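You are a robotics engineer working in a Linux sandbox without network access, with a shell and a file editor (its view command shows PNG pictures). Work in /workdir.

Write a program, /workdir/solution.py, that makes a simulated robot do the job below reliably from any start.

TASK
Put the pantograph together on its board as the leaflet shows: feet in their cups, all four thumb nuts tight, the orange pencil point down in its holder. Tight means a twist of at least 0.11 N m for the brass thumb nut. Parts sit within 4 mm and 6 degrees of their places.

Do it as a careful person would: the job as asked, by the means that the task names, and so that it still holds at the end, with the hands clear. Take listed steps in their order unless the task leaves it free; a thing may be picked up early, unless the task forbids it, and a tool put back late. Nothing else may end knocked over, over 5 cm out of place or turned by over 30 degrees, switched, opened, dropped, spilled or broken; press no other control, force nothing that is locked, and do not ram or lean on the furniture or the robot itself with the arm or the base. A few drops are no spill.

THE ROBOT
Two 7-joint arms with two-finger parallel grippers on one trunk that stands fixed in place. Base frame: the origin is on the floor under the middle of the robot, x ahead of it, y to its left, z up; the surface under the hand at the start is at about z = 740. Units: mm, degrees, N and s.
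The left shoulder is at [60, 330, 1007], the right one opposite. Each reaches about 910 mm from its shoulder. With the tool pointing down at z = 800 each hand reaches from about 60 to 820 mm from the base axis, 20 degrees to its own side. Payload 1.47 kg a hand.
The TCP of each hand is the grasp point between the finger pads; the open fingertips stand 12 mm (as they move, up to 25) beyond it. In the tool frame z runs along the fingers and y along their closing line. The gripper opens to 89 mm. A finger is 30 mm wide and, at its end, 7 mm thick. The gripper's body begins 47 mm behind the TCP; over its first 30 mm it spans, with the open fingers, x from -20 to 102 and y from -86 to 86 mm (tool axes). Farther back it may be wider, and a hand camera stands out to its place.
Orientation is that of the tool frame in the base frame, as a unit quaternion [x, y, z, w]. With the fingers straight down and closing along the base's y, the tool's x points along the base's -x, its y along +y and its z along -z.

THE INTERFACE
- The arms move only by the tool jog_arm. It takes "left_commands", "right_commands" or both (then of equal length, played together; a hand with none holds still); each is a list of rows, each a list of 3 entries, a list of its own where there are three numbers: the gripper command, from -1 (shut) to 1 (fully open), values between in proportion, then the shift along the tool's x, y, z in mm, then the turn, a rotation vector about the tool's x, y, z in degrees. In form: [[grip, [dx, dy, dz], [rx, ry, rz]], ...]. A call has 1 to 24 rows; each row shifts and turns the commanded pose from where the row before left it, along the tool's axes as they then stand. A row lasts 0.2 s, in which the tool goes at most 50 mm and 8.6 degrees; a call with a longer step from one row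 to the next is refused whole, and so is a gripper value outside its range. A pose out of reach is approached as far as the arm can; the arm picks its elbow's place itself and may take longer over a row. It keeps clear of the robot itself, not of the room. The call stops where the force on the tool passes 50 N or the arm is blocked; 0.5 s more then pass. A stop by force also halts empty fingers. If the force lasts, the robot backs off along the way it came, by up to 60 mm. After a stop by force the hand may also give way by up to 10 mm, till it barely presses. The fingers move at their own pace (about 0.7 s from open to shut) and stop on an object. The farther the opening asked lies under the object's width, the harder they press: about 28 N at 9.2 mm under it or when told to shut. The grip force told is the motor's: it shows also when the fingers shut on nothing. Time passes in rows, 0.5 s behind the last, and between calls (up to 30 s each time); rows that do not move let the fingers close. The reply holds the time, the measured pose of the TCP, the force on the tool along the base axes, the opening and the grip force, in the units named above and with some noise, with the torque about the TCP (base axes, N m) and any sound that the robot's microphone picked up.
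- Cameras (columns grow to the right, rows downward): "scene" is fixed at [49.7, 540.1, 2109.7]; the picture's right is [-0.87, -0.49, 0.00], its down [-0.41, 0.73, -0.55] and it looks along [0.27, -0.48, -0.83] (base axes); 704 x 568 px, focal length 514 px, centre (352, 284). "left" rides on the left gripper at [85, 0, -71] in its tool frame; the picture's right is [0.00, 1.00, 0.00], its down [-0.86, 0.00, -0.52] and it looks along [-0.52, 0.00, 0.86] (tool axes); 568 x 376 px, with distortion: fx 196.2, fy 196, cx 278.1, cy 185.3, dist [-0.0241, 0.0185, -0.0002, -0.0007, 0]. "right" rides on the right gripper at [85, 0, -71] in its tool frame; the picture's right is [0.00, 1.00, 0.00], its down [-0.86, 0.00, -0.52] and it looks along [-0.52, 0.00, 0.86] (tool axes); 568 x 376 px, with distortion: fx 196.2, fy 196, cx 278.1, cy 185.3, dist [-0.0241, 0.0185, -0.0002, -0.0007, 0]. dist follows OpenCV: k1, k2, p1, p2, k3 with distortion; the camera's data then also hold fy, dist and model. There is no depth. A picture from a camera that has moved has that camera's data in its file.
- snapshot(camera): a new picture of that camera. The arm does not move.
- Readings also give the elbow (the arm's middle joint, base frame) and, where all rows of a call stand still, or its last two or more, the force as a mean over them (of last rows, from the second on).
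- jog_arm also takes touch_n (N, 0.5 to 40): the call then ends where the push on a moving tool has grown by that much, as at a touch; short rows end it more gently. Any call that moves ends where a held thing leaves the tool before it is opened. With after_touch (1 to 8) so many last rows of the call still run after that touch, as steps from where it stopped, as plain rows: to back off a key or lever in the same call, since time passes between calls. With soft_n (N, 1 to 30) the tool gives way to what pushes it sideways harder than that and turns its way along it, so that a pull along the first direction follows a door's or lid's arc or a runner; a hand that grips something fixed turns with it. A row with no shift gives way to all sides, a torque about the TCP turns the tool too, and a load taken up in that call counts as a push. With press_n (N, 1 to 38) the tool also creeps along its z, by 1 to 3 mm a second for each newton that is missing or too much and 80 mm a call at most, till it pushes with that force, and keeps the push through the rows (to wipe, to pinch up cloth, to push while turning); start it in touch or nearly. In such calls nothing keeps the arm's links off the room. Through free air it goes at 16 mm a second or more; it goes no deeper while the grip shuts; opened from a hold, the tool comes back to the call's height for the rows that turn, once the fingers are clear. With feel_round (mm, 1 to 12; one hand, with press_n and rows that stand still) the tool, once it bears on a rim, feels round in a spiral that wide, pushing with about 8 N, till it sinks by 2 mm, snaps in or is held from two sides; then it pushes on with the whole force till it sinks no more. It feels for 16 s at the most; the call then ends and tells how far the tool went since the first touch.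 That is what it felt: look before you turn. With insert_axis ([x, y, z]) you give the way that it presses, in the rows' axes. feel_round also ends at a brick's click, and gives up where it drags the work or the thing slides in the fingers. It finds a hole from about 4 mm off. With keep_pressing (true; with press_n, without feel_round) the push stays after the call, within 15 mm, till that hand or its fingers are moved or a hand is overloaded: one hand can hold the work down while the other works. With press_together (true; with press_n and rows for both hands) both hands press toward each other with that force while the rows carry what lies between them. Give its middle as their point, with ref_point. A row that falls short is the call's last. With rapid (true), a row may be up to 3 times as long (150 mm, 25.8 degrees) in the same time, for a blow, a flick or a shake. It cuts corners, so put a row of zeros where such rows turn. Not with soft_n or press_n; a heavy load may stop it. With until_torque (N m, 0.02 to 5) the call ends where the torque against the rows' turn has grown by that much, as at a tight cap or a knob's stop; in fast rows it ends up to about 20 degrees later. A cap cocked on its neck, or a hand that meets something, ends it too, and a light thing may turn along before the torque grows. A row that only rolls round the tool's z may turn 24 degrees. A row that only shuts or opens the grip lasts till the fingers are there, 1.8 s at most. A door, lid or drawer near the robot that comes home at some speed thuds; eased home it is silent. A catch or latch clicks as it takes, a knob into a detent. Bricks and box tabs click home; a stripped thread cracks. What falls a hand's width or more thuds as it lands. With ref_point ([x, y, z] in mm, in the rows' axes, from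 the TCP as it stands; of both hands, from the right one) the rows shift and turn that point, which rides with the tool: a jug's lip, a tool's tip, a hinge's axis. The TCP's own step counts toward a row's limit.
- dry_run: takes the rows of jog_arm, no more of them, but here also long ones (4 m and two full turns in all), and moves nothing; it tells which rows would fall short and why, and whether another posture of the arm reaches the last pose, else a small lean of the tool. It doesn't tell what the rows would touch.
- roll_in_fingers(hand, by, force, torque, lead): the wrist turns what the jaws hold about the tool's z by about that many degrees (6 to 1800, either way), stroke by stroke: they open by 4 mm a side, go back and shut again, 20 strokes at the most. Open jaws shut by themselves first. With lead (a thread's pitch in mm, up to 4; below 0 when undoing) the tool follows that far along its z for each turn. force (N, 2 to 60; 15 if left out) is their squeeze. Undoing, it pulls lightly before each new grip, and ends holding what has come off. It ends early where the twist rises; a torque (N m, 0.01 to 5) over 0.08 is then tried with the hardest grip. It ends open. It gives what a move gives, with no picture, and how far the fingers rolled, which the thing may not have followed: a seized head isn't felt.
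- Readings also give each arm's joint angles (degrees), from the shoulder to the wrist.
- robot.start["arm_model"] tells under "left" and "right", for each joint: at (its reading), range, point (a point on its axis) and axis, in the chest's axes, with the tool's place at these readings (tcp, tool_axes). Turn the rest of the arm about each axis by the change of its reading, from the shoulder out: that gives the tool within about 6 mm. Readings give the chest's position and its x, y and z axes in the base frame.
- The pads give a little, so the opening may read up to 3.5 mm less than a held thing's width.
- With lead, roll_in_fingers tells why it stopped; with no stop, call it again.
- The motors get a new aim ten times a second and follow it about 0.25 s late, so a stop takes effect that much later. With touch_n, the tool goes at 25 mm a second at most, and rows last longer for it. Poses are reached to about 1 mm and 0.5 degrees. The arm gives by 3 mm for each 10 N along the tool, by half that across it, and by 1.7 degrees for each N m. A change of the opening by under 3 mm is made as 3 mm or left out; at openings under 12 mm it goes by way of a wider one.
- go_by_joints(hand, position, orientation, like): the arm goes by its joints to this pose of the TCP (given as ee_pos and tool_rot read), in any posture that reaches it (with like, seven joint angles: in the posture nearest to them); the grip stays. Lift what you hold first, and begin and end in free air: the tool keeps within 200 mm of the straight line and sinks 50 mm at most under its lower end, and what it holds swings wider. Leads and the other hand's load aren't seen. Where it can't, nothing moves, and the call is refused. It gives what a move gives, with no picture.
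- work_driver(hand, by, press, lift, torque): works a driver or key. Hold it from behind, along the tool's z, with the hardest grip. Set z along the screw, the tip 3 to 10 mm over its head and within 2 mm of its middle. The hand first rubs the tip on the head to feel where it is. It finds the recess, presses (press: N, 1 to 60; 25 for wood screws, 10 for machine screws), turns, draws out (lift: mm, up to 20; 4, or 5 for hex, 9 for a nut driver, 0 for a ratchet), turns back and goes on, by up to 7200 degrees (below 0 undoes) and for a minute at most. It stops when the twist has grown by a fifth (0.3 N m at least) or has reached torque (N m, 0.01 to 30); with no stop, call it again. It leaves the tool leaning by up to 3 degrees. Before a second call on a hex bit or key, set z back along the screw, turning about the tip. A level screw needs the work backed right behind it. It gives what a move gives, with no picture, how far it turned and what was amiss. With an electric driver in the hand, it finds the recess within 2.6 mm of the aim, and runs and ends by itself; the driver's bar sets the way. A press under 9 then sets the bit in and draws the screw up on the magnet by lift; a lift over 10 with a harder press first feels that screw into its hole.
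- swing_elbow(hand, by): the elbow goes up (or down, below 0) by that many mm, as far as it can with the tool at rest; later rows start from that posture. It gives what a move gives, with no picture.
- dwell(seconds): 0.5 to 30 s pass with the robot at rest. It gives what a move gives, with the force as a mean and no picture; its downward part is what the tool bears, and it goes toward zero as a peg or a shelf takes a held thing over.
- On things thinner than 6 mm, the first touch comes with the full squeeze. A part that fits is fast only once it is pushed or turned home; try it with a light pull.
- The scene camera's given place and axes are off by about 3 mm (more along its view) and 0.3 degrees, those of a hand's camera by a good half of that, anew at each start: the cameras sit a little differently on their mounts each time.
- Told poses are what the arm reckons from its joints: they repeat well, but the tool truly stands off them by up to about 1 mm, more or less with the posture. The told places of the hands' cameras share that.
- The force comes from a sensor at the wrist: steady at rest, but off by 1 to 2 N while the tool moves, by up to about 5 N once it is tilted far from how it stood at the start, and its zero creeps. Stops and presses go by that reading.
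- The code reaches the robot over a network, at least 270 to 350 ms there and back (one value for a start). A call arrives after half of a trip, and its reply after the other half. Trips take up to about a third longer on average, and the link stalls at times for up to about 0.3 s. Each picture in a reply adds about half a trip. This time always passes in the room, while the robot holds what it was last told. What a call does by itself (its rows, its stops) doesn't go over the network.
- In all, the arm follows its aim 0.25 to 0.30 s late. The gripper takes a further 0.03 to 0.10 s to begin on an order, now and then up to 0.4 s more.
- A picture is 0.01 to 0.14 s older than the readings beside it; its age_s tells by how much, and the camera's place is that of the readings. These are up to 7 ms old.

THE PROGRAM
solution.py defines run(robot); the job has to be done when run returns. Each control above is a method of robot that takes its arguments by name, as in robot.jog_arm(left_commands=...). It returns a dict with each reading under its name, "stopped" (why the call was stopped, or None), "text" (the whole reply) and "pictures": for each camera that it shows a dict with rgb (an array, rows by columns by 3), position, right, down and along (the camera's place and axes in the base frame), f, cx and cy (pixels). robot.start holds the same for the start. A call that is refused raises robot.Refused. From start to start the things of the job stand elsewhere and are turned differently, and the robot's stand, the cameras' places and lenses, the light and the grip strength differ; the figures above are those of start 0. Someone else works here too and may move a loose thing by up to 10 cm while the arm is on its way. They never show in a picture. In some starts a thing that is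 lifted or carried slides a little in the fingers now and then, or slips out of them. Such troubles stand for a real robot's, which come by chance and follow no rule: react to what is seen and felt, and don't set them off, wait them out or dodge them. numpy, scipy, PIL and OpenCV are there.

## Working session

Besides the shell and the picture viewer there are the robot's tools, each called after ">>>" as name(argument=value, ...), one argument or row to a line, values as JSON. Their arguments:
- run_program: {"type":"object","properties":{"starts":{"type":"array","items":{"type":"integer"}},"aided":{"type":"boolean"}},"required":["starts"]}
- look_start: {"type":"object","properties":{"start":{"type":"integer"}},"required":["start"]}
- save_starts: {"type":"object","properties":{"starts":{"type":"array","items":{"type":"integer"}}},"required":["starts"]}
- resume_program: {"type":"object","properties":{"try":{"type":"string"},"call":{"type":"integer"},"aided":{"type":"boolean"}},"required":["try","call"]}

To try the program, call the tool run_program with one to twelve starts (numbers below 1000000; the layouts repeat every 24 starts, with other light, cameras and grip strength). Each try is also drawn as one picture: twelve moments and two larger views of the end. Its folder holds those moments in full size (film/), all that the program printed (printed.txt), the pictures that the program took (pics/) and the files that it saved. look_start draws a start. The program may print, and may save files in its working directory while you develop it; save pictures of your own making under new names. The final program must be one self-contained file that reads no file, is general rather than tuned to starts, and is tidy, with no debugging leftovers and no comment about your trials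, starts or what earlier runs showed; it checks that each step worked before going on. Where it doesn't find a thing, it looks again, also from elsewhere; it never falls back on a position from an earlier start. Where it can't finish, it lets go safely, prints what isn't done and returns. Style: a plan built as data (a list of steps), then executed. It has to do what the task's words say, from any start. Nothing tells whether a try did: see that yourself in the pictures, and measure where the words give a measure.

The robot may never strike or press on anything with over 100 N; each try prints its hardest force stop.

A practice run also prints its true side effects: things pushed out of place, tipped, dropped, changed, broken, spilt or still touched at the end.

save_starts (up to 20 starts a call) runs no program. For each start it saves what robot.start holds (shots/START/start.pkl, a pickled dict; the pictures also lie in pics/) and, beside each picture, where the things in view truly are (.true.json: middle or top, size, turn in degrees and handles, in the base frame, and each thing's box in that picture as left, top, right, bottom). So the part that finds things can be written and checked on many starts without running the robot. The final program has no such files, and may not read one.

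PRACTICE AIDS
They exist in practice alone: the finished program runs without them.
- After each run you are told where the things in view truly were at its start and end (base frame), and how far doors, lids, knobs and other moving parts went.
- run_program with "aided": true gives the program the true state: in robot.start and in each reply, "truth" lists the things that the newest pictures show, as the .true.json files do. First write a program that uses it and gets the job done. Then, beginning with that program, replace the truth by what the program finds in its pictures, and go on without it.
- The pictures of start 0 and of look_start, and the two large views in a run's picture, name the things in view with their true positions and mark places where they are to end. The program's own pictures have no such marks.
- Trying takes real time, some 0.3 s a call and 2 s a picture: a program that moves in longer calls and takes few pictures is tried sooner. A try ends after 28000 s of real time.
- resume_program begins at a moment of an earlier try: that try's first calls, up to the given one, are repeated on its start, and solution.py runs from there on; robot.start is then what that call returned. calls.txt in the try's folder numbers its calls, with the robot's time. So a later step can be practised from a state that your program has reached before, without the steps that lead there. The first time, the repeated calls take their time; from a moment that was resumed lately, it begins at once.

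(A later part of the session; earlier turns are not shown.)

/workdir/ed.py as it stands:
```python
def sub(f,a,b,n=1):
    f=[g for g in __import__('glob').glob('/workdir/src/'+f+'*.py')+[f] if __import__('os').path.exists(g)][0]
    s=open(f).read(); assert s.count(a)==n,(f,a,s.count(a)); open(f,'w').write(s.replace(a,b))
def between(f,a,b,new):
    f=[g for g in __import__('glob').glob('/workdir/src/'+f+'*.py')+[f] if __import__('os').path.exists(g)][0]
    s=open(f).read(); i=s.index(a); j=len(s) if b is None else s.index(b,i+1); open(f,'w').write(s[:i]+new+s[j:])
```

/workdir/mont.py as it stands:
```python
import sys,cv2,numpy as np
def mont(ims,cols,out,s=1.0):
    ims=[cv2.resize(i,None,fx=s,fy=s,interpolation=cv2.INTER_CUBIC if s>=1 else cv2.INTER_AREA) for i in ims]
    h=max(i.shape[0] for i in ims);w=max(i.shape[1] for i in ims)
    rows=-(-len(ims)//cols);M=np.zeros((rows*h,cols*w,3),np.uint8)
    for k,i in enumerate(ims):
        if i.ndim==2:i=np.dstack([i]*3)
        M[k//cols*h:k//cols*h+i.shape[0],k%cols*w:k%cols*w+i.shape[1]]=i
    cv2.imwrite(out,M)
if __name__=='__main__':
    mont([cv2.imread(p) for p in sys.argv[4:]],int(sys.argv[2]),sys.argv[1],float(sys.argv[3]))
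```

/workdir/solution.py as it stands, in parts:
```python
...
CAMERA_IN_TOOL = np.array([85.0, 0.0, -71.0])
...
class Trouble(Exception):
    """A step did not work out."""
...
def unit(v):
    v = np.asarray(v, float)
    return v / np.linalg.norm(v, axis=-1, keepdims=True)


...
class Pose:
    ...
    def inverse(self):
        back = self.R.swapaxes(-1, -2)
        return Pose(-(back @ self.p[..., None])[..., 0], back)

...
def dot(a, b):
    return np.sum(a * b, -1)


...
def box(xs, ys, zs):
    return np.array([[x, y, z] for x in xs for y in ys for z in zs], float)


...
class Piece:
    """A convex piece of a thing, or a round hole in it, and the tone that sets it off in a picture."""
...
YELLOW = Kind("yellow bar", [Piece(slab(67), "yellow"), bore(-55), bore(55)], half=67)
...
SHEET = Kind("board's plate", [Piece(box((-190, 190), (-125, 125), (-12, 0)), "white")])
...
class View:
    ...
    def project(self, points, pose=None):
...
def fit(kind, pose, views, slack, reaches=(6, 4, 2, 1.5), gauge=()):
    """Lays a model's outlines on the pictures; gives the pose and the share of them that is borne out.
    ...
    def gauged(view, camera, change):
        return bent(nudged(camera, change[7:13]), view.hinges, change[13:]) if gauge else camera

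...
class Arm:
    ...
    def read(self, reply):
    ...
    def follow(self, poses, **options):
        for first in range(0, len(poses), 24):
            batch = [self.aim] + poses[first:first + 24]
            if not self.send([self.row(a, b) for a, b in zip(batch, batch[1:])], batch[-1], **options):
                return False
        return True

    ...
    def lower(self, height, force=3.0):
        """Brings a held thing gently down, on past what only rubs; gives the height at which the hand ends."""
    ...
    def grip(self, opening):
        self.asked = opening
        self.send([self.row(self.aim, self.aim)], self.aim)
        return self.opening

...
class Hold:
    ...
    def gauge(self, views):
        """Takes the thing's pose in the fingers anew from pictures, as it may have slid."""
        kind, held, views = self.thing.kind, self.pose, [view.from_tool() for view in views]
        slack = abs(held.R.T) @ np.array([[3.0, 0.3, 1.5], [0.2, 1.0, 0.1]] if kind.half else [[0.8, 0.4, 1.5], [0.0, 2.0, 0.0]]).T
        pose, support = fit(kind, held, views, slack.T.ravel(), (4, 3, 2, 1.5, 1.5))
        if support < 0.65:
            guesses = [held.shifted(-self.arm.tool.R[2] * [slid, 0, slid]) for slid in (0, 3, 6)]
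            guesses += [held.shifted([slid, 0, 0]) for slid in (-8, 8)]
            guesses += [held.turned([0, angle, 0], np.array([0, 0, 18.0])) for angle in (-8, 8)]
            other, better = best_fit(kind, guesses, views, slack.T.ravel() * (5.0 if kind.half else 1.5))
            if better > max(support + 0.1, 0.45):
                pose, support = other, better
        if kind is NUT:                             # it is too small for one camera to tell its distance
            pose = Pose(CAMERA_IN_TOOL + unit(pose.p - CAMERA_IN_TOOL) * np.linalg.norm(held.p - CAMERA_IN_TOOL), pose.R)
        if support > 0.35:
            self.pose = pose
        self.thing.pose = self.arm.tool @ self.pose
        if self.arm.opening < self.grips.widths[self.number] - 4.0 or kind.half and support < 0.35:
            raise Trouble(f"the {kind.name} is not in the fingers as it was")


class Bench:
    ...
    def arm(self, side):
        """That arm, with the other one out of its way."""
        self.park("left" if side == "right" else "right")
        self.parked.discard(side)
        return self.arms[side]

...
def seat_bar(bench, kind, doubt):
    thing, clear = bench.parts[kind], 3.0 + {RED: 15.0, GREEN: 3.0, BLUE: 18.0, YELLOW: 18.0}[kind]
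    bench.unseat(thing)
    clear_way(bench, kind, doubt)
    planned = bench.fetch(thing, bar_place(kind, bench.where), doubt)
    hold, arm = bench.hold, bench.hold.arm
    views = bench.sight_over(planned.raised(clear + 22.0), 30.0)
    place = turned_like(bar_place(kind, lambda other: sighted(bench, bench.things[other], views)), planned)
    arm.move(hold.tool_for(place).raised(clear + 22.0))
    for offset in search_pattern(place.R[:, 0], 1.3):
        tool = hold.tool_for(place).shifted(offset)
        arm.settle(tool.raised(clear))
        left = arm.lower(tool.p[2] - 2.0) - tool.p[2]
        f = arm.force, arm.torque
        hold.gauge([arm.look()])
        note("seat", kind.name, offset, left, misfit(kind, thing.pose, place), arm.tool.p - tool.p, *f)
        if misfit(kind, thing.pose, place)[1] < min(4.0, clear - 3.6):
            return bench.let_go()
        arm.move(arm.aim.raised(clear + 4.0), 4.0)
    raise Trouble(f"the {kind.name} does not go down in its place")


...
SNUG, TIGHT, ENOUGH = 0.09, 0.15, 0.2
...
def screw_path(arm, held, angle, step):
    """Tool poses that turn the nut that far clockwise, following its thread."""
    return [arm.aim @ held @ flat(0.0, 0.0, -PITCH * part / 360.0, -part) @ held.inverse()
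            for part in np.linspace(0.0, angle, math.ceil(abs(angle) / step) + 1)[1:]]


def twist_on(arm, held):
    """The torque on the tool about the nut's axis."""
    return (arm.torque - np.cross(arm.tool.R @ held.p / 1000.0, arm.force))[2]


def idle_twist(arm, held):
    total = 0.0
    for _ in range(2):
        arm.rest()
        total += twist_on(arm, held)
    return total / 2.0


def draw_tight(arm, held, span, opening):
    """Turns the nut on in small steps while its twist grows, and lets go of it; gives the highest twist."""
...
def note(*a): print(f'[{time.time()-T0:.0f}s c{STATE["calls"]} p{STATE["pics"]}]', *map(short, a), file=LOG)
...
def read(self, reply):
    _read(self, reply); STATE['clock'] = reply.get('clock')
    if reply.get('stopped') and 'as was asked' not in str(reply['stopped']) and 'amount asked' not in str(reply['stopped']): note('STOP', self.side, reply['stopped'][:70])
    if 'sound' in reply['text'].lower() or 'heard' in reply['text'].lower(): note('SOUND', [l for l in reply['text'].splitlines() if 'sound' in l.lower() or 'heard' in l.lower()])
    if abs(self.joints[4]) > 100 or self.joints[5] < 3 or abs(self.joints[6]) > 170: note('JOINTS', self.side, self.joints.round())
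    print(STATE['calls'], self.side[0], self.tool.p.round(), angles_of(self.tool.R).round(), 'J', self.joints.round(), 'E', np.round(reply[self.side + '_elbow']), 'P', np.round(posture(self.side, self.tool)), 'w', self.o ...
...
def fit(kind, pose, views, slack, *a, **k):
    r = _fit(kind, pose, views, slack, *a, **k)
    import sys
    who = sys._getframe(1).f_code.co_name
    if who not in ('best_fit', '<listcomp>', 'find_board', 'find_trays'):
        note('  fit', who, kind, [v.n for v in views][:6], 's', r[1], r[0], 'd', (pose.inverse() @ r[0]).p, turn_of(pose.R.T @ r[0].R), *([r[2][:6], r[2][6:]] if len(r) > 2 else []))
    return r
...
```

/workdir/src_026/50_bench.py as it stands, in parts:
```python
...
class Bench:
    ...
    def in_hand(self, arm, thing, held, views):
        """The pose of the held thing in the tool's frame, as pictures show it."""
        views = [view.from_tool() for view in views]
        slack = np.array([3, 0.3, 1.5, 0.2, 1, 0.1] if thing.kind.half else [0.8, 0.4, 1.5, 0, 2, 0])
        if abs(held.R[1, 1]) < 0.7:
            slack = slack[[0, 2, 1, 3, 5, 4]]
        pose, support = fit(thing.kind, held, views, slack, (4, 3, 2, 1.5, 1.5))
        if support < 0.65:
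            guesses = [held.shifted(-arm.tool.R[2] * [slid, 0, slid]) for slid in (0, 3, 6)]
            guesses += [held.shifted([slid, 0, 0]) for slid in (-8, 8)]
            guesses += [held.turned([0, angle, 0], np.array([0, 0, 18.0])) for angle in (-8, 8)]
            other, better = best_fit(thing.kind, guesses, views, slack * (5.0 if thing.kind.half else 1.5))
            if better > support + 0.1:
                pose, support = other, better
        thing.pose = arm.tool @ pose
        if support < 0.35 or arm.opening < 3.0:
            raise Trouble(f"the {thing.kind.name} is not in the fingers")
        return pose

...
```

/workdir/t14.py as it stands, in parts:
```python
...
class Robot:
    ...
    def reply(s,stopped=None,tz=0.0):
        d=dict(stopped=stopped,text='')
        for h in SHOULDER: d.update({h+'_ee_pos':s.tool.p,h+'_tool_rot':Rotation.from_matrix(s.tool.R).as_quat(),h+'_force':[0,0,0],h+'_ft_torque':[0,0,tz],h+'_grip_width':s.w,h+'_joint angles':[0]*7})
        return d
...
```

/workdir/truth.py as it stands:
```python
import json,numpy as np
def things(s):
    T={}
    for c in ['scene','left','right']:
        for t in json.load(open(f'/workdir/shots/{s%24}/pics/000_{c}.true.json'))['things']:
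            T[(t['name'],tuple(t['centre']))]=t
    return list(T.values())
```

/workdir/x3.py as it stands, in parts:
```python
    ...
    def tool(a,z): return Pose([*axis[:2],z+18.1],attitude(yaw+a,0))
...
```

View /workdir/runs/042_start83/film.png

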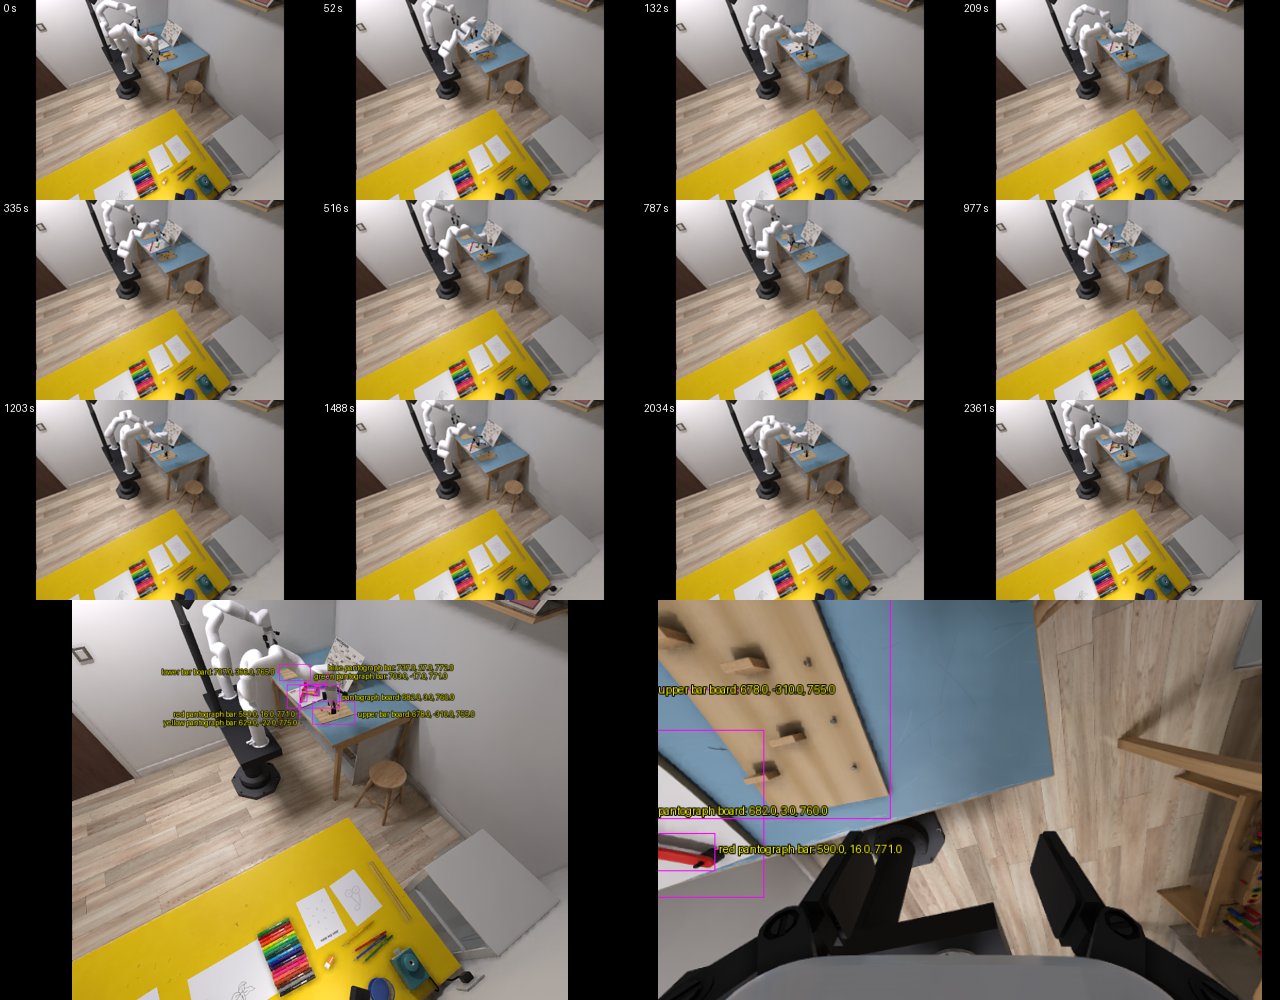

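```bash
cd /workdir && cat dev.py | head -40; ls runs/042_start83/pics | tail -6; grep -nE "stroke|tight|nut_on_stud|feel|insert|STEP" runs/042_start76/log.txt | cut -c1-200 | tail -45
```

```text
import glob,json,os,sys,time
exec(''.join(open(f).read() for f in sorted(glob.glob('/workdir/src/[0-4]*.py'))))
import geo
from truth import things
from mont import mont
NOM=Pose(CAMERA_IN_TOOL,np.array([[0,1,0],[-.8558,0,-.5173],[-.5173,0,.8558]]).T)
def loadview(p,opening=89):
    c=geo.loadcam(p); cam=Pose(c['position'],Rotation.from_matrix(np.array([c['right'],c['down'],c['along']]).T).as_matrix())
    v=View(c,cam@NOM.inverse(),opening); v.name=p; v.side='left' if 'left' in p else 'right'; return v
def dataset(run):
    f=sorted(glob.glob(f'{run}/pics/*.png'))[3:]; p=f'{run}/shots.json'
    if os.path.exists(p): tags=[t[0] for t in json.load(open(p))]
    else: tags=['survey' if geo.loadcam(q)['position'][2]>1030 else '?' for q in f]
    out=[]
    for t,q in zip(tags,f): v=loadview(q); v.tag=t; out.append(v)
    return out
def draw(v,items,s=3,crop=None,edges=True):
    im=cv2.resize(np.clip(v.rgb*(0.6+0.4*v.free[...,None]),0,255).astype(np.uint8)[:,:,::-1],None,fx=s,fy=s,interpolation=cv2.INTER_CUBIC)
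    for kind,pose in items:
        for pc,P,px,N in v.outlines(kind,pose):
            for q in px: cv2.circle(im,tuple(np.round((q+.5)*s-.5).astype(int).tolist()),1 if s>3 else 0,(255,0,255),-1)
            if edges:
                for q,w in zip(*v.edges(pc,kind.tone,px,N,2)):
                    if w>.25: cv2.circle(im,tuple(np.round((q+.5)*s-.5).astype(int).tolist()),1 if s>3 else 0,(255,255,0),-1)
    if crop is not None:
        c=v.project(crop[0]); r=crop[1]; im=cv2.getRectSubPix(im,(2*r*s,2*r*s),tuple(map(float,c*s)))
    return im
np.set_printoptions(precision=2,suppress=True,linewidth=200)
RUNS=sorted(glob.glob('/workdir/runs/00[78]_start*'))
def calibrated(run):
    s=int(run.split('start')[1]); V=dataset(run); t=[t for t in things(s) if t['name']=='pantograph board'][0]; B=flat(*t['centre'][:2],752,t['yaw'])
    for side in('left','right'): B,_,_=fit(BOARD,B,[v for v in V if v.side==side],(2,2,0,0,0,.5),(5,3,2,1.5),mount=(1.5,1.5,2,.2,.2,.2))
    return s,V,B
def truepose(s,k):
    t=[t for t in things(s) if t['name'].split()[0]==k.name.split()[0]][0]
    return flat(*t['centre'],t['yaw'])@Pose([0,0,-{RED:2,GREEN:2,BLUE:-3,YELLOW:0}[k]])
def truescene(s):
    T=things(s); D={}
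    for t in T: D.setdefault(t['name'].split()[0],[]).append(t)
    b=D['pantograph'][0] if D['pantograph'][0]['name'].endswith('board') else D['pantograph'][1]
987_left.json
987_left.png
995_left.json
995_left.png
999_left.json
999_left.png
275:[1619s c812 p169] feel -0.35 [ 1.  -0.2  1.1] [-0.32 -0.19 -0.93]
276:[1644s c820 p169] insert [0. 0. 0.] -0.10 [ 0.02  0.35 -0.1 ] [-0.7  1.1  2.9]
279:[1668s c835 p172] nut_on_stud red bar 0.00 0.61 [-0.51 -0.59 24.9 ]
280:[1668s c835 p172] STEP 8 set a nut on the red bar's middle stud None 1556.50
282:[1670s c836 p172] stroke left <[-0.  -0.  18.1] y0.0 t180.0> 100.53 240.00
310:[2140s c931 p175] tight 0.22 -50.93
313:[2152s c943 p178] nut_on_stud red bar 0.00 0.66 [-0.02 -0.71 19.03]
314:[2152s c943 p178] STEP 9 tighten the nut on the red bar's middle stud None 1827.00
329:[2239s c987 p185] feel 0.55 [0.9 0.2 0.7] [-0.54 -0.14 -0.83]
330:[2267s c995 p185] insert [0. 0. 0.] -0.20 [-0.49  0.51 -0.2 ] [-1.1  1.8  3.1]
333:[2291s c1009 p188] nut_on_stud green bar 55.00 0.71 [-0.72  0.28 25.12]
334:[2291s c1009 p188] STEP 10 set a nut on the green bar's foot stud None 1941.50
336:[2293s c1010 p188] stroke right <[ 0.   0.  20.6] y-0.0 t165.0> 87.27 128.00
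377:[2898s c1121 p191] tight 0.16 30.76
380:[2916s c1133 p194] nut_on_stud green bar 55.00 0.76 [-0.8   0.25 18.99]
381:[2916s c1133 p194] STEP 11 tighten the nut on the green bar's foot stud None 2235.20
397:[3035s c1192 p204] feel 0.02 [0.8 0.8 1.2] [-0.09 -0.09 -0.99]
398:[3066s c1200 p204] insert [0. 0. 0.] -0.00 [-0.14  0.5  -0.  ] [-0.1  0.4  3. ]
401:[3089s c1212 p207] nut_on_stud red bar 110.00 0.79 [-0.22 -0.26 24.77]
402:[3089s c1212 p207] STEP 12 set a nut on the red bar's end stud None 2377.20
404:[3091s c1213 p207] stroke left <[-4.   0.  23.1] y-0.0 t145.0> 17.24 80.00
419:[3205s c1255 p210] tight 0.01 2014.77
437:[3347s c1287 p210] tight 0.01 1751.74
451:[3430s c1309 p210] tight 0.02 1648.98
463:[3518s c1330 p210] tight 0.03 1536.95
479:[3638s c1357 p210] tight 0.03 1364.93
492:[3704s c1378 p210] tight 0.02 1264.14
507:[3794s c1403 p210] tight 0.01 1086.08
520:[3880s c1424 p210] tight 0.04 979.69
536:[4018s c1455 p210] tight 0.04 720.28
549:[4095s c1476 p210] tight 0.04 626.55
564:[4209s c1501 p210] tight -0.00 487.02
577:[4289s c1523 p210] tight 0.02 421.94
590:[4367s c1544 p210] tight 0.02 355.22
604:[4444s c1567 p210] tight 0.01 292.46
617:[4521s c1589 p210] tight 0.02 226.50
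629:[4598s c1611 p210] tight 0.01 158.84
643:[4682s c1633 p210] tight -0.03 100.05
657:[4767s c1655 p210] tight 0.02 31.29
670:[4840s c1677 p210] tight -0.00 -41.72
678:[4883s c1693 p210] tight 0.20 -96.72
681:[4902s c1705 p213] nut_on_stud red bar 110.00 0.76 [-0.37 -0.12 19.31]
682:[4902s c1705 p213] STEP 13 tighten the nut on the red bar's end stud None 3091.80
694:[4986s c1749 p220] insert [0. 0. 0.] -0.91 [ 0.24 -0.38 -0.91] [-1.2 -0.4  2.5]
698:[5004s c1761 p223] STEP 14 set the pencil in its holder None 3197.20
```

```bash
cd /workdir && sed -n 404,462p runs/042_start76/log.txt | cut -c1-220; echo ...; sed -n 655,682p runs/042_start76/log.txt | cut -c1-220
```

```text
[3091s c1213 p207] stroke left <[-4.   0.  23.1] y-0.0 t145.0> 17.24 80.00
[3118s c1227 p210]   fit reach thumb nut (210) s 0.94 <[796.9  21.3 793.5] y17.2 t0.0> d [ 0.51  0.11 -0.21] [ 0.02 -0.01 -0.  ]
[3118s c1227 p210]   fit reach thumb nut (210 210 208 209) s 0.81 <[797.   21.4 793.8] y17.2 t0.0> d [0.62 0.17 0.13] [0. 0. 0.]
[3150s c1237 p210] turn 23.00 [797.2   21.65 793.38] [797.44  21.25 792.91] [ 0.06 -0.18  0.  ] 0.28 False [ -0.  63.  32.  68. -18.  25. -24.]
[3153s c1238 p210]   late [-0.7 -1.4  0. ] [-4.    0.   23.09] 2078.85
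[3163s c1243 p210]   twist 4.00 0.01 [-0.4  1.4  0.6] 23.70
[3167s c1244 p210]   twist 8.00 0.00 [-1.5  1.8  0.7] 23.70
[3171s c1245 p210]   twist 12.00 0.04 [-0.4  1.2  0.6] 23.70
[3175s c1246 p210]   twist 16.00 0.05 [-0.7  0.5  0.3] 23.70
[3179s c1247 p210]   twist 20.00 0.08 [-0.9  1.   0.4] 23.70
[3183s c1248 p210]   twist 24.00 0.13 [-0.9  0.8  0.2] 23.70
[3187s c1249 p210]   twist 28.00 0.12 [-1.2  0.3  0.4] 23.70
[3192s c1250 p210]   twist 32.00 0.15 [-0.6 -0.2  0.3] 23.70
[3196s c1251 p210]   twist 36.00 0.19 [-1.3 -0.5  0.4] 23.70
[3200s c1252 p210]   twist 40.00 0.21 [-1.3 -0.3  0.1] 23.70
[3205s c1255 p210] tight 0.01 2014.77
[3229s c1259 p210] turn 24.00 [796.48  21.69 792.98] [796.73  21.3  792.64] [ 0.05 -0.15  0.  ] 0.28 True [ -4.  70.  42.  57. -16.  38. -46.]
[3233s c1260 p210]   late [-2.4  0.   0. ] [-4.    0.   23.09] 1974.77
[3258s c1264 p210] turn 23.00 [796.68  22.43 792.67] [796.92  21.54 792.12] [-0.04  0.12 -0.  ] 0.30 True [ -3.  70.  41.  58. -15.  37. -47.]
[3261s c1265 p210]   late [ 1.1 -2.3  0. ] [-4.13 -0.45 22.99] 1894.77
[3282s c1268 p210] turn 23.70 [796.11  21.97 792.24] [796.17  22.15 791.66] [ 0.47 -1.52  0.01] 0.32 False [  0.  62.  31.  69. -16.  24. -24.]
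[3285s c1269 p210]   late [-0.6  0.  -0. ] [-4.41 -0.07 22.8 ] 1814.77
[3297s c1274 p210]   twist 4.00 0.02 [-0.4  1.5  0.4] 23.00
[3302s c1275 p210]   twist 8.00 0.02 [-0.5  1.3  0.4] 23.00
[3306s c1276 p210]   twist 12.00 0.02 [-1.1  1.4  0.6] 23.00
[3310s c1277 p210]   twist 16.00 0.07 [-2.   0.4  0.3] 23.00
[3315s c1278 p210]   twist 20.00 0.07 [-1.3  1.   0.2] 23.00
[3320s c1279 p210]   twist 24.00 0.11 [-0.8  0.5  0.5] 23.00
[3324s c1280 p210]   twist 28.00 0.14 [-0.4 -0.1  0.3] 23.00
[3328s c1281 p210]   twist 32.00 0.14 [-0.5 -0.4  0.2] 23.00
[3333s c1282 p210]   twist 36.00 0.20 [-0.6 -0.5  0.3] 23.00
[3338s c1283 p210]   twist 40.00 0.17 [-1.3  0.2  0.3] 23.00
[3342s c1284 p210]   twist 44.00 0.23 [-1.4 -0.4  0.5] 23.00
[3347s c1287 p210] tight 0.01 1751.74
[3366s c1290 p210] turn 24.00 [796.48  21.37 793.15] [796.58  21.32 792.84] [-0.01  0.03 -0.  ] 0.25 False [  4.  60.  26.  70. -14.  21. -18.]
[3369s c1291 p210]   late [-1.1 -0.5  0. ] [-4.41 -0.07 22.8 ] 1707.74
[3380s c1296 p210]   twist 4.00 0.01 [-0.7  1.2  0.4] 24.00
[3384s c1297 p210]   twist 8.00 0.01 [-0.5  1.3  0.6] 24.00
[3388s c1298 p210]   twist 12.00 0.03 [-0.7  0.9  0.8] 24.00
[3393s c1299 p210]   twist 16.00 0.04 [-0.8  0.9  0.4] 24.00
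[3397s c1300 p210]   twist 20.00 0.07 [-0.2 -0.1  0.6] 24.00
[3401s c1301 p210]   twist 24.00 0.08 [-1.4 -0.3  0.8] 24.00
[3406s c1302 p210]   twist 28.00 0.09 [-1.  -0.1  0.9] 24.00
[3411s c1303 p210]   twist 32.00 0.15 [-1.2 -0.7  1.1] 24.00
[3416s c1304 p210]   twist 36.00 0.20 [-0.7 -2.   0.3] 24.00
[3420s c1305 p210]   twist 40.00 0.18 [ 0.7 -2.7  0.2] 24.00
[3425s c1306 p210]   twist 44.00 0.23 [-1.2 -2.7  0.1] 24.00
[3430s c1309 p210] tight 0.02 1648.98
[3453s c1312 p210] turn 23.00 [796.45  21.06 792.69] [796.37  21.03 792.41] [ 0.16 -0.51  0.01] 0.29 False [ -1.  64.  33.  67. -14.  26. -32.]
[3456s c1313 p210]   late [ 0.8 -1.1  0. ] [-4.41 -0.07 22.8 ] 1604.98
[3469s c1319 p210]   twist 4.00 -0.00 [0.2 0.6 0.6] 23.70
[3475s c1320 p210]   twist 8.00 0.01 [ 1.3 -0.8  0.6] 23.70
[3480s c1321 p210]   twist 12.00 0.07 [-0.5  0.3  0.7] 23.70
[3485s c1322 p210]   twist 16.00 0.06 [-0.5 -0.9  0.6] 23.70
[3490s c1323 p210]   twist 20.00 0.10 [ 1.2 -2.3  0.4] 23.70
[3497s c1324 p210]   twist 24.00 0.12 [ 1.3 -2.8  0.3] 23.70
[3502s c1325 p210]   twist 28.00 0.14 [ 0.8 -2.5  0.3] 23.70
[3507s c1326 p210]   twist 32.00 0.18 [-1.4 -2.7  0.4] 23.00
[3512s c1327 p210]   twist 36.00 0.20 [ 0.6 -3.4  0.3] 23.00
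...
[4755s c1651 p210]   twist 40.00 0.19 [-1.1 -1.6  0.4] 23.70
[4761s c1652 p210]   twist 44.00 0.25 [ 0.7 -2.3  0.5] 23.70
[4767s c1655 p210] tight 0.02 31.29
[4787s c1659 p210] turn 24.00 [796.17  20.61 786.99] [795.77  19.55 786.84] [ 0.11 -0.36  0.  ] 0.13 False [ 27.  57.  -5.  72. -12.  17.  24.]
[4791s c1660 p210]   late [ 0.6 -0.5  0. ] [-5.86  0.03 21.78] -12.71
[4801s c1665 p210]   twist 4.00 -0.02 [-0.4  1.3  0.8] 24.00
[4806s c1666 p210]   twist 8.00 0.01 [-1.8  1.   1. ] 24.00
[4810s c1667 p210]   twist 12.00 0.03 [-1.   0.9  0.6] 24.00
[4813s c1668 p210]   twist 16.00 0.04 [-0.8  0.6  0.8] 24.00
[4817s c1669 p210]   twist 20.00 0.10 [-0.9  0.3  0.7] 24.00
[4821s c1670 p210]   twist 24.00 0.12 [-1.   0.3  0.7] 24.00
[4825s c1671 p210]   twist 28.00 0.10 [-1.3  0.1  0.5] 24.00
[4829s c1672 p210]   twist 32.00 0.17 [-1.4 -0.8  0.6] 24.00
[4832s c1673 p210]   twist 36.00 0.18 [-1.1 -0.4  0.6] 24.00
[4836s c1674 p210]   twist 40.00 0.20 [-1.1 -0.5  1. ] 24.00
[4840s c1677 p210] tight -0.00 -41.72
[4849s c1680 p210] turn 23.00 [795.03  19.91 787.88] [795.25  19.61 787.95] [-0.06  0.18 -0.  ] -0.01 False [ 37.  60. -19.  67.  -8.  25.  44.]
[4852s c1681 p210]   late [-0.7  0.7  0. ] [-5.86  0.03 21.78] -81.72
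[4860s c1686 p210]   twist 4.00 0.02 [-0.1  1.2  0.7] 23.70
[4864s c1687 p210]   twist 8.00 0.06 [-0.3  0.9  0.8] 23.00
[4869s c1688 p210]   twist 12.00 0.12 [ 0.5 -0.1  0.8] 23.00
[4873s c1689 p210]   twist 16.00 0.18 [-0.3 -0.1  0.9] 23.00
[4878s c1690 p210]   twist 20.00 0.28 [-1.4  0.   0.8] 23.00
[4883s c1693 p210] tight 0.20 -96.72
[4902s c1705 p213]   fit board_shift pantograph (211 212 213) s 0.58 <[691.2   5.7 752.1] y-92.3 t0.0> d [ 0.72 -3.06  0.15] [ 0.    0.   -0.52]
[4902s c1705 p213] inspect [-2.95 -1.55 -0.  ] -0.52
[4902s c1705 p213] nut_on_stud red bar 110.00 0.76 [-0.37 -0.12 19.31]
[4902s c1705 p213] STEP 13 tighten the nut on the red bar's end stud None 3091.80
```

```bash
cd /workdir && python3 - <<'PY'
import glob,cv2,numpy as np
def key(f): return int(f.split('/')[-1].split('_')[0])
ims=[]
for s in (83,76):
    f=sorted(glob.glob(f'runs/042_start{s}/pics/*.png'),key=key)[-3:]
    ims.append(np.hstack([cv2.imread(x) for x in f]))
cv2.imwrite('v/a.png',np.vstack(ims))
PY
```

```text
(no output)
```

View /workdir/v/a.png

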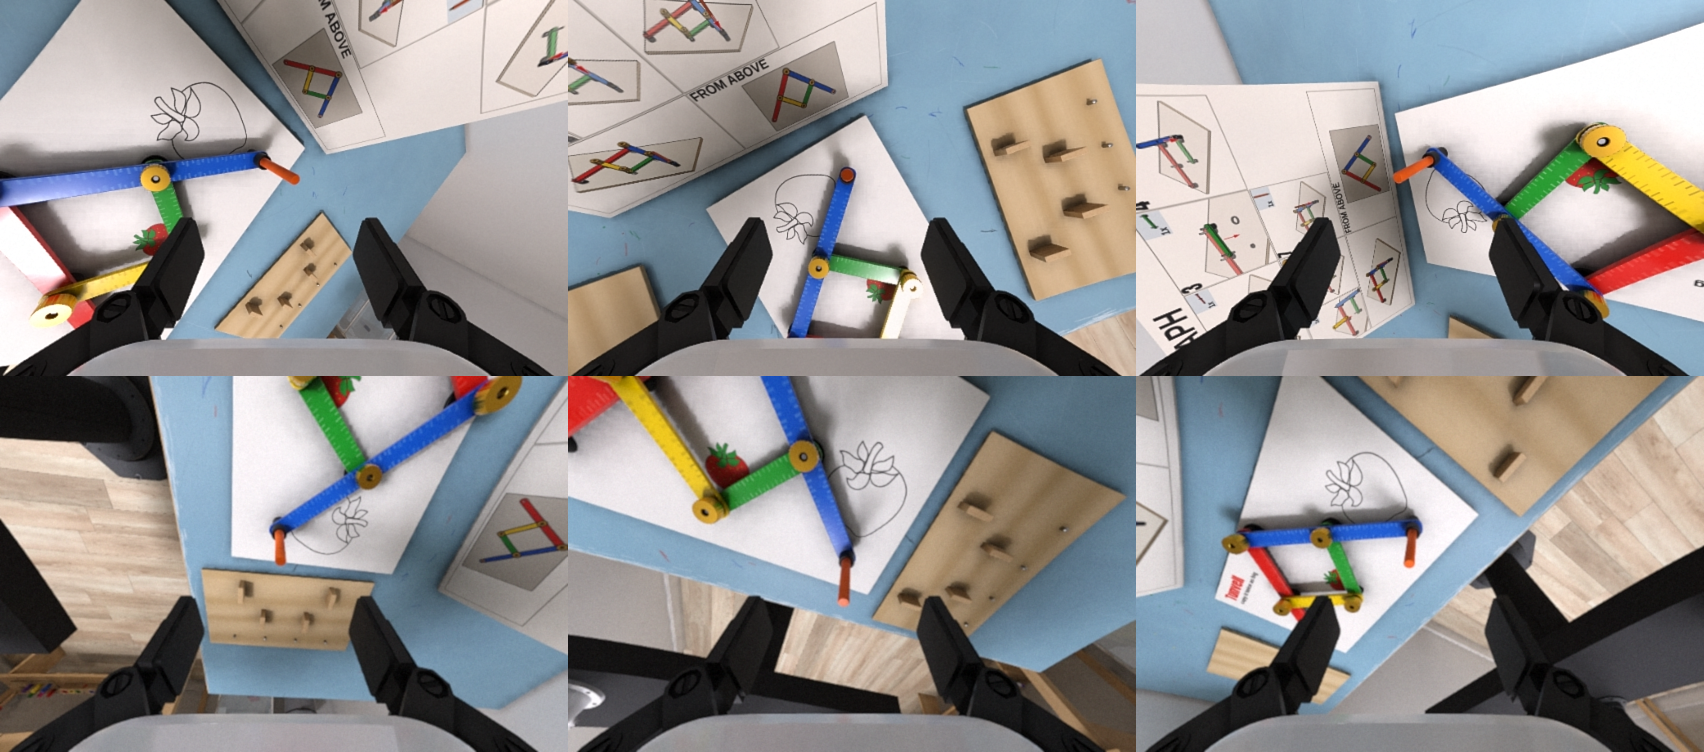

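```bash
cd /workdir
python3 - <<'PY'
from ed import *
between('70', "def draw_tight", "def stroke", '''def draw_tight(arm, held, span, opening):
    """Turns the nut on in small steps while its twist grows, and lets go of it; gives the highest twist.

    The sensor's zero shifts as a slanted hand turns, so it is read with open fingers before and after.
    """
    zero, twists = idle_twist(arm, held), []
    arm.grip(0.0)
    for turned in np.arange(4.0, min(span, 60.0), 4.0):
        arm.follow(screw_path(arm, held, 4.0, 4.0))
        twists.append(twist_on(arm, held) - zero)
        twist, highest = twists[-1], max(twists)
        note("  twist", turned, twist, arm.force, arm.opening)
        if twist > ENOUGH or twist < highest - 0.06 > SNUG or turned > 20.0 and highest < 0.06:
            break
    arm.grip(opening)
    return np.max(twists - np.linspace(0.0, idle_twist(arm, held) - zero, len(twists) + 1)[1:])


''')
PY
cat > final.py <<'PY'
import glob,re,ast,collections,builtins
text=''.join(open(f).read() for f in sorted(glob.glob('/workdir/src/*.py')))
lines=[l for l in text.splitlines() if not re.match(r'\s*(note\(|f = arm\.force, arm\.torque$|a = \(arm\.tool @ held\)\.p; t = )',l)]
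text='\n'.join(lines)+'\n'
open('/workdir/solution.py','w').write(text)
tree=ast.parse(text); print(len(lines),'lines; longest',max(map(len,lines)), '; over 130:',sum(len(l)>130 for l in lines), '; over 120:',sum(len(l)>120 for l in lines))
words=collections.Counter(re.findall(r'[A-Za-z_]\w*',text))
for n in ast.walk(tree):
    if isinstance(n,(ast.FunctionDef,ast.ClassDef)) and words[n.name]<2 and n.name!='run' and not n.name.startswith('__'): print('unused def',n.name)
    if isinstance(n,ast.Attribute) and isinstance(n.ctx,ast.Store) and words[n.attr]<2: print('unused attr',n.attr)
    if isinstance(n,ast.FunctionDef):
        st={m.id for m in ast.walk(n) if isinstance(m,ast.Name) and isinstance(m.ctx,ast.Store)}|{a.arg for a in n.args.args}
        ld={m.id for m in ast.walk(n) if isinstance(m,ast.Name) and isinstance(m.ctx,ast.Load)}
        for u in st-ld-{'_','self'}: print('unused local',n.name,u)
for n in tree.body:
    if isinstance(n,ast.Assign):
        for m in ast.walk(n):
            if isinstance(m,ast.Name) and isinstance(m.ctx,ast.Store) and words[m.id]<2: print('unused global',m.id)
known=set(dir(builtins))|{m.id for m in ast.walk(tree) if isinstance(m,ast.Name) and isinstance(m.ctx,ast.Store)}|{m.name for m in ast.walk(tree) if isinstance(m,(ast.FunctionDef,ast.ClassDef,ast.ExceptHandler))}|{m.arg for m in ast.walk(tree) if isinstance(m,ast.arg)}|{(m.asname or m.name) for m in ast.walk(tree) if isinstance(m,ast.alias)}
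print('unknown',{m.id for m in ast.walk(tree) if isinstance(m,ast.Name)}-known)
PY
python3 final.py; awk 'length>130{print FILENAME": "FNR": "$0}' solution.py; grep -n "#" solution.py | grep -v -- "-----"
```

```text
1979 lines; longest 139 ; over 130: 12 ; over 120: 53
unused local seat_bar left
unused local survey doubt
unused local surveyed look
unknown set()
solution.py: 269:                  [Piece(box((x - 5, x + 5), (y - 17, y + 17), (0, 21)), "wood") for x, y in ((-72, 60), (72, 60), (-38, 0), (38, 0))]
solution.py: 528:             return np.concatenate([dot(view.project(placed(points), gauged(view, camera, change)) - goal, normals) + swells * change[6]
solution.py: 769:         for points in sorted((points for points in solids if points[:, 2].min() < ceiling), key=lambda points: points[:, 2].max()):
solution.py: 886:             takes = {side: np.where(self.off_the_ground(settled), np.minimum(cost, further), np.inf) for side, cost in wanted.items()}
solution.py: 896:                 second = np.min([self.cheapest(takes, self.lying(places, settled) @ twins[k], detail)[0] for k in range(len(twins.p))], 0)
solution.py: 976:             if length > (6.0 if kind is YELLOW else 12.0) and all(abs(place - x) > 30.0 for x in bulges) and (roll == 0 or lean % 10 == 0):
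solution.py: 978:                 price = ((place - best_place) / 55.0) ** 2 + (30.0 - length) / 12.0 + 2.0 * (depth < 3) + ((lean - 15) / 35.0) ** 2
solution.py: 987:     ways = [(pinch(UP * height, attitude(0, lean), 0.0, deep), 10, (lean / 50.0) ** 2 + 1.0 + (92.0 - height) / 30.0 - deep / 12.0, 0.0)
solution.py: 1003:             ways.append((tool, 24, 5.0 * (1.0 - share) + (across / 12.0) ** 2 + 2.0 / deep, 4.0 * (1.0 - unit(tool(CAMERA_IN_TOOL))[2])))
solution.py: 1109:                 raise Trouble(f"the {self.side} hand did not get to {np.round(goal.p)}: {self.reply['stopped'] or 'out of reach'}")
solution.py: 1267:         slack = abs(held.R.T) @ np.array([[3.0, 0.3, 1.5], [0.2, 1.0, 0.1]] if kind.half else [[0.8, 0.4, 1.5], [0.0, 2.0, 0.0]]).T
solution.py: 1315:         return bool(thing.pose) and np.all(self.board.pose.inverse()(thing.pose.p)[:2] ** 2 < np.max(SHEET.corners[:, :2] ** 2, 0))
459:            if piece.tone == "brass" and abs(unit(eye)[2]) > 0.89:      # seen this flat, its wall mirrors the ground
930:    prices += 5.0 * np.sum(np.cumsum(clear, 1) == 0, 1)                         # how far it has to go that way
934:    stands += [(5.0, body[:, 2].max() - middle[2], without_it, 12.0)]           # no room behind it: hook it from above
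992:             for height, lean, sign in itertools.product((88, 60, 32), range(50, 131, 10), (1, -1))]        # only to move it
1276:        if kind is NUT:                             # it is too small for one camera to tell its distance
1440:        support = Relief(self.seated, self.backdrop * (self.backdrop < TABLE + 20.0))        # the leaflet pictures nuts too
1695:    covered = kind in LOWER and thing in bench.seated               # the upper bars may hide both its ends
```

```bash
cd /workdir && python3 - <<'PY'
from ed import *
sub('15', '''                 [Piece(box((x - 5, x + 5), (y - 17, y + 17), (0, 21)), "wood") for x, y in ((-72, 60), (72, 60), (-38, 0), (38, 0))]
''', '''                 [Piece(box((x - 5, x + 5), (y - 17, y + 17), (0, 21)), "wood")
                  for x, y in ((-72, 60), (72, 60), (-38, 0), (38, 0))]
''')
sub('20', '''            return np.concatenate([dot(view.project(placed(points), gauged(view, camera, change)) - goal, normals) + swells * change[6]
                                   for view''', '''            return np.concatenate([dot(view.project(placed(points), gauged(view, camera, change)) - goal, normals)
                                   + swells * change[6] for view''')
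sub('35', '''        for points in sorted((points for points in solids if points[:, 2].min() < ceiling), key=lambda points: points[:, 2].max()):
''', '''        solids = [points for points in solids if points[:, 2].min() < ceiling]
        for points in sorted(solids, key=lambda points: points[:, 2].max()):
''')
sub('35', '''np.minimum(cost, further), np.inf) for side, cost in wanted.items()}''', '''np.minimum(cost, further), np.inf)
                     for side, cost in wanted.items()}''')
sub('35', '''@ twins[k], detail)[0] for k in range(len(twins.p))], 0)''', '''@ twins[k], detail)[0]
                                 for k in range(len(twins.p))], 0)''')
sub('35', '''            if length > (6.0 if kind is YELLOW else 12.0) and all(abs(place - x) > 30.0 for x in bulges) and (roll == 0 or lean % 10 == 0):
''', '''            clear = all(abs(place - x) > 30.0 for x in bulges)
            if clear and length > (6.0 if kind is YELLOW else 12.0) and (roll == 0 or lean % 10 == 0):
''')
sub('35', '''                price = ((place - best_place) / 55.0) ** 2 + (30.0 - length) / 12.0 + 2.0 * (depth < 3) + ((lean - 15) / 35.0) ** 2
''', '''                price = ((place - best_place) / 55.0) ** 2 + (30.0 - length) / 12.0 + 2.0 * (depth < 3)
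                price += ((lean - 15) / 35.0) ** 2
''')
sub('35', '''0.0, deep), 10, (lean / 50.0) ** 2 + 1.0 + (92.0''', '''0.0, deep), 10,
             (lean / 50.0) ** 2 + 1.0 + (92.0''')
sub('35', '''            ways.append((tool, 24, 5.0 * (1.0 - share) + (across / 12.0) ** 2 + 2.0 / deep, 4.0 * (1.0 - unit(tool(CAMERA_IN_TOOL))[2])))
''', '''            price = 5.0 * (1.0 - share) + (across / 12.0) ** 2 + 2.0 / deep
            ways.append((tool, 24, price, 4.0 * (1.0 - unit(tool(CAMERA_IN_TOOL))[2])))
''')
sub('40', '''                raise Trouble(f"the {self.side} hand did not get to {np.round(goal.p)}: {self.reply['stopped'] or 'out of reach'}")
''', '''                reason = self.reply["stopped"] or "out of reach"
                raise Trouble(f"the {self.side} hand did not get to {np.round(goal.p)}: {reason}")
''')
sub('50', '''        slack = abs(held.R.T) @ np.array([[3.0, 0.3, 1.5], [0.2, 1.0, 0.1]] if kind.half else [[0.8, 0.4, 1.5], [0.0, 2.0, 0.0]]).T
        pose, support = fit(kind, held, views, slack.T.ravel(), (4, 3, 2, 1.5, 1.5))
''', '''        play = [[3.0, 0.3, 1.5], [0.2, 1.0, 0.1]] if kind.half else [[0.8, 0.4, 1.5], [0.0, 2.0, 0.0]]
        slack = (np.array(play) @ abs(held.R)).ravel()
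        pose, support = fit(kind, held, views, slack, (4, 3, 2, 1.5, 1.5))
''')
sub('50', 'slack.T.ravel() * (5.0', 'slack * (5.0')
sub('50', '''        return bool(thing.pose) and np.all(self.board.pose.inverse()(thing.pose.p)[:2] ** 2 < np.max(SHEET.corners[:, :2] ** 2, 0))
''', '''        return bool(thing.pose) and np.all(abs(self.board.pose.inverse()(thing.pose.p)[:2]) < SHEET.corners.max(0)[:2])
''')
sub('60', '''        left = arm.lower(tool.p[2] - 2.0) - tool.p[2]
''', '''        arm.lower(tool.p[2] - 2.0)
''')
sub('60', 'note("seat", kind.name, offset, left, ', 'note("seat", kind.name, offset, ')
PY
python3 final.py; python3 - <<'PY'
import glob,numpy as np
def load(t):
    g={}; exec(t,g); return g
new=load(open('/workdir/solution.py').read()); old=load(''.join(open(f).read() for f in sorted(glob.glob('/workdir/src_041/*.py'))))
for k in ('RED','GREEN','BLUE','YELLOW','PENCIL','NUT'):
    a,b=new['GRIPS'][new[k]],old['GRIPS'][old[k]]
    print(k,len(a.prices),np.array_equal(a.prices,b.prices),np.array_equal(a.tools.p,b.tools.p),np.array_equal(a.preferences,b.preferences))
R=new['turn']([20,-50,70]); P=np.array([[3.0,0.3,1.5],[0.2,1.0,0.1]]); print(np.allclose((abs(R.T)@P.T).T.ravel(),(P@abs(R)).ravel()), new['SHEET'].corners.max(0))
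PY
```

```text
1989 lines; longest 130 ; over 130: 0 ; over 120: 41
unused local survey doubt
unused local surveyed look
unknown set()
RED 2135 True True True
GREEN 1318 True True True
BLUE 3313 True True True
YELLOW 1760 True True True
PENCIL 321 True True True
NUT 1984 True True True
True [190. 125.   0.]
```

```bash
cd /workdir && cp -r src src_043 && cp solution.py final_043.py && grep -cE "note\(|open\(|pickle|truth" solution.py
```

```text
0
```

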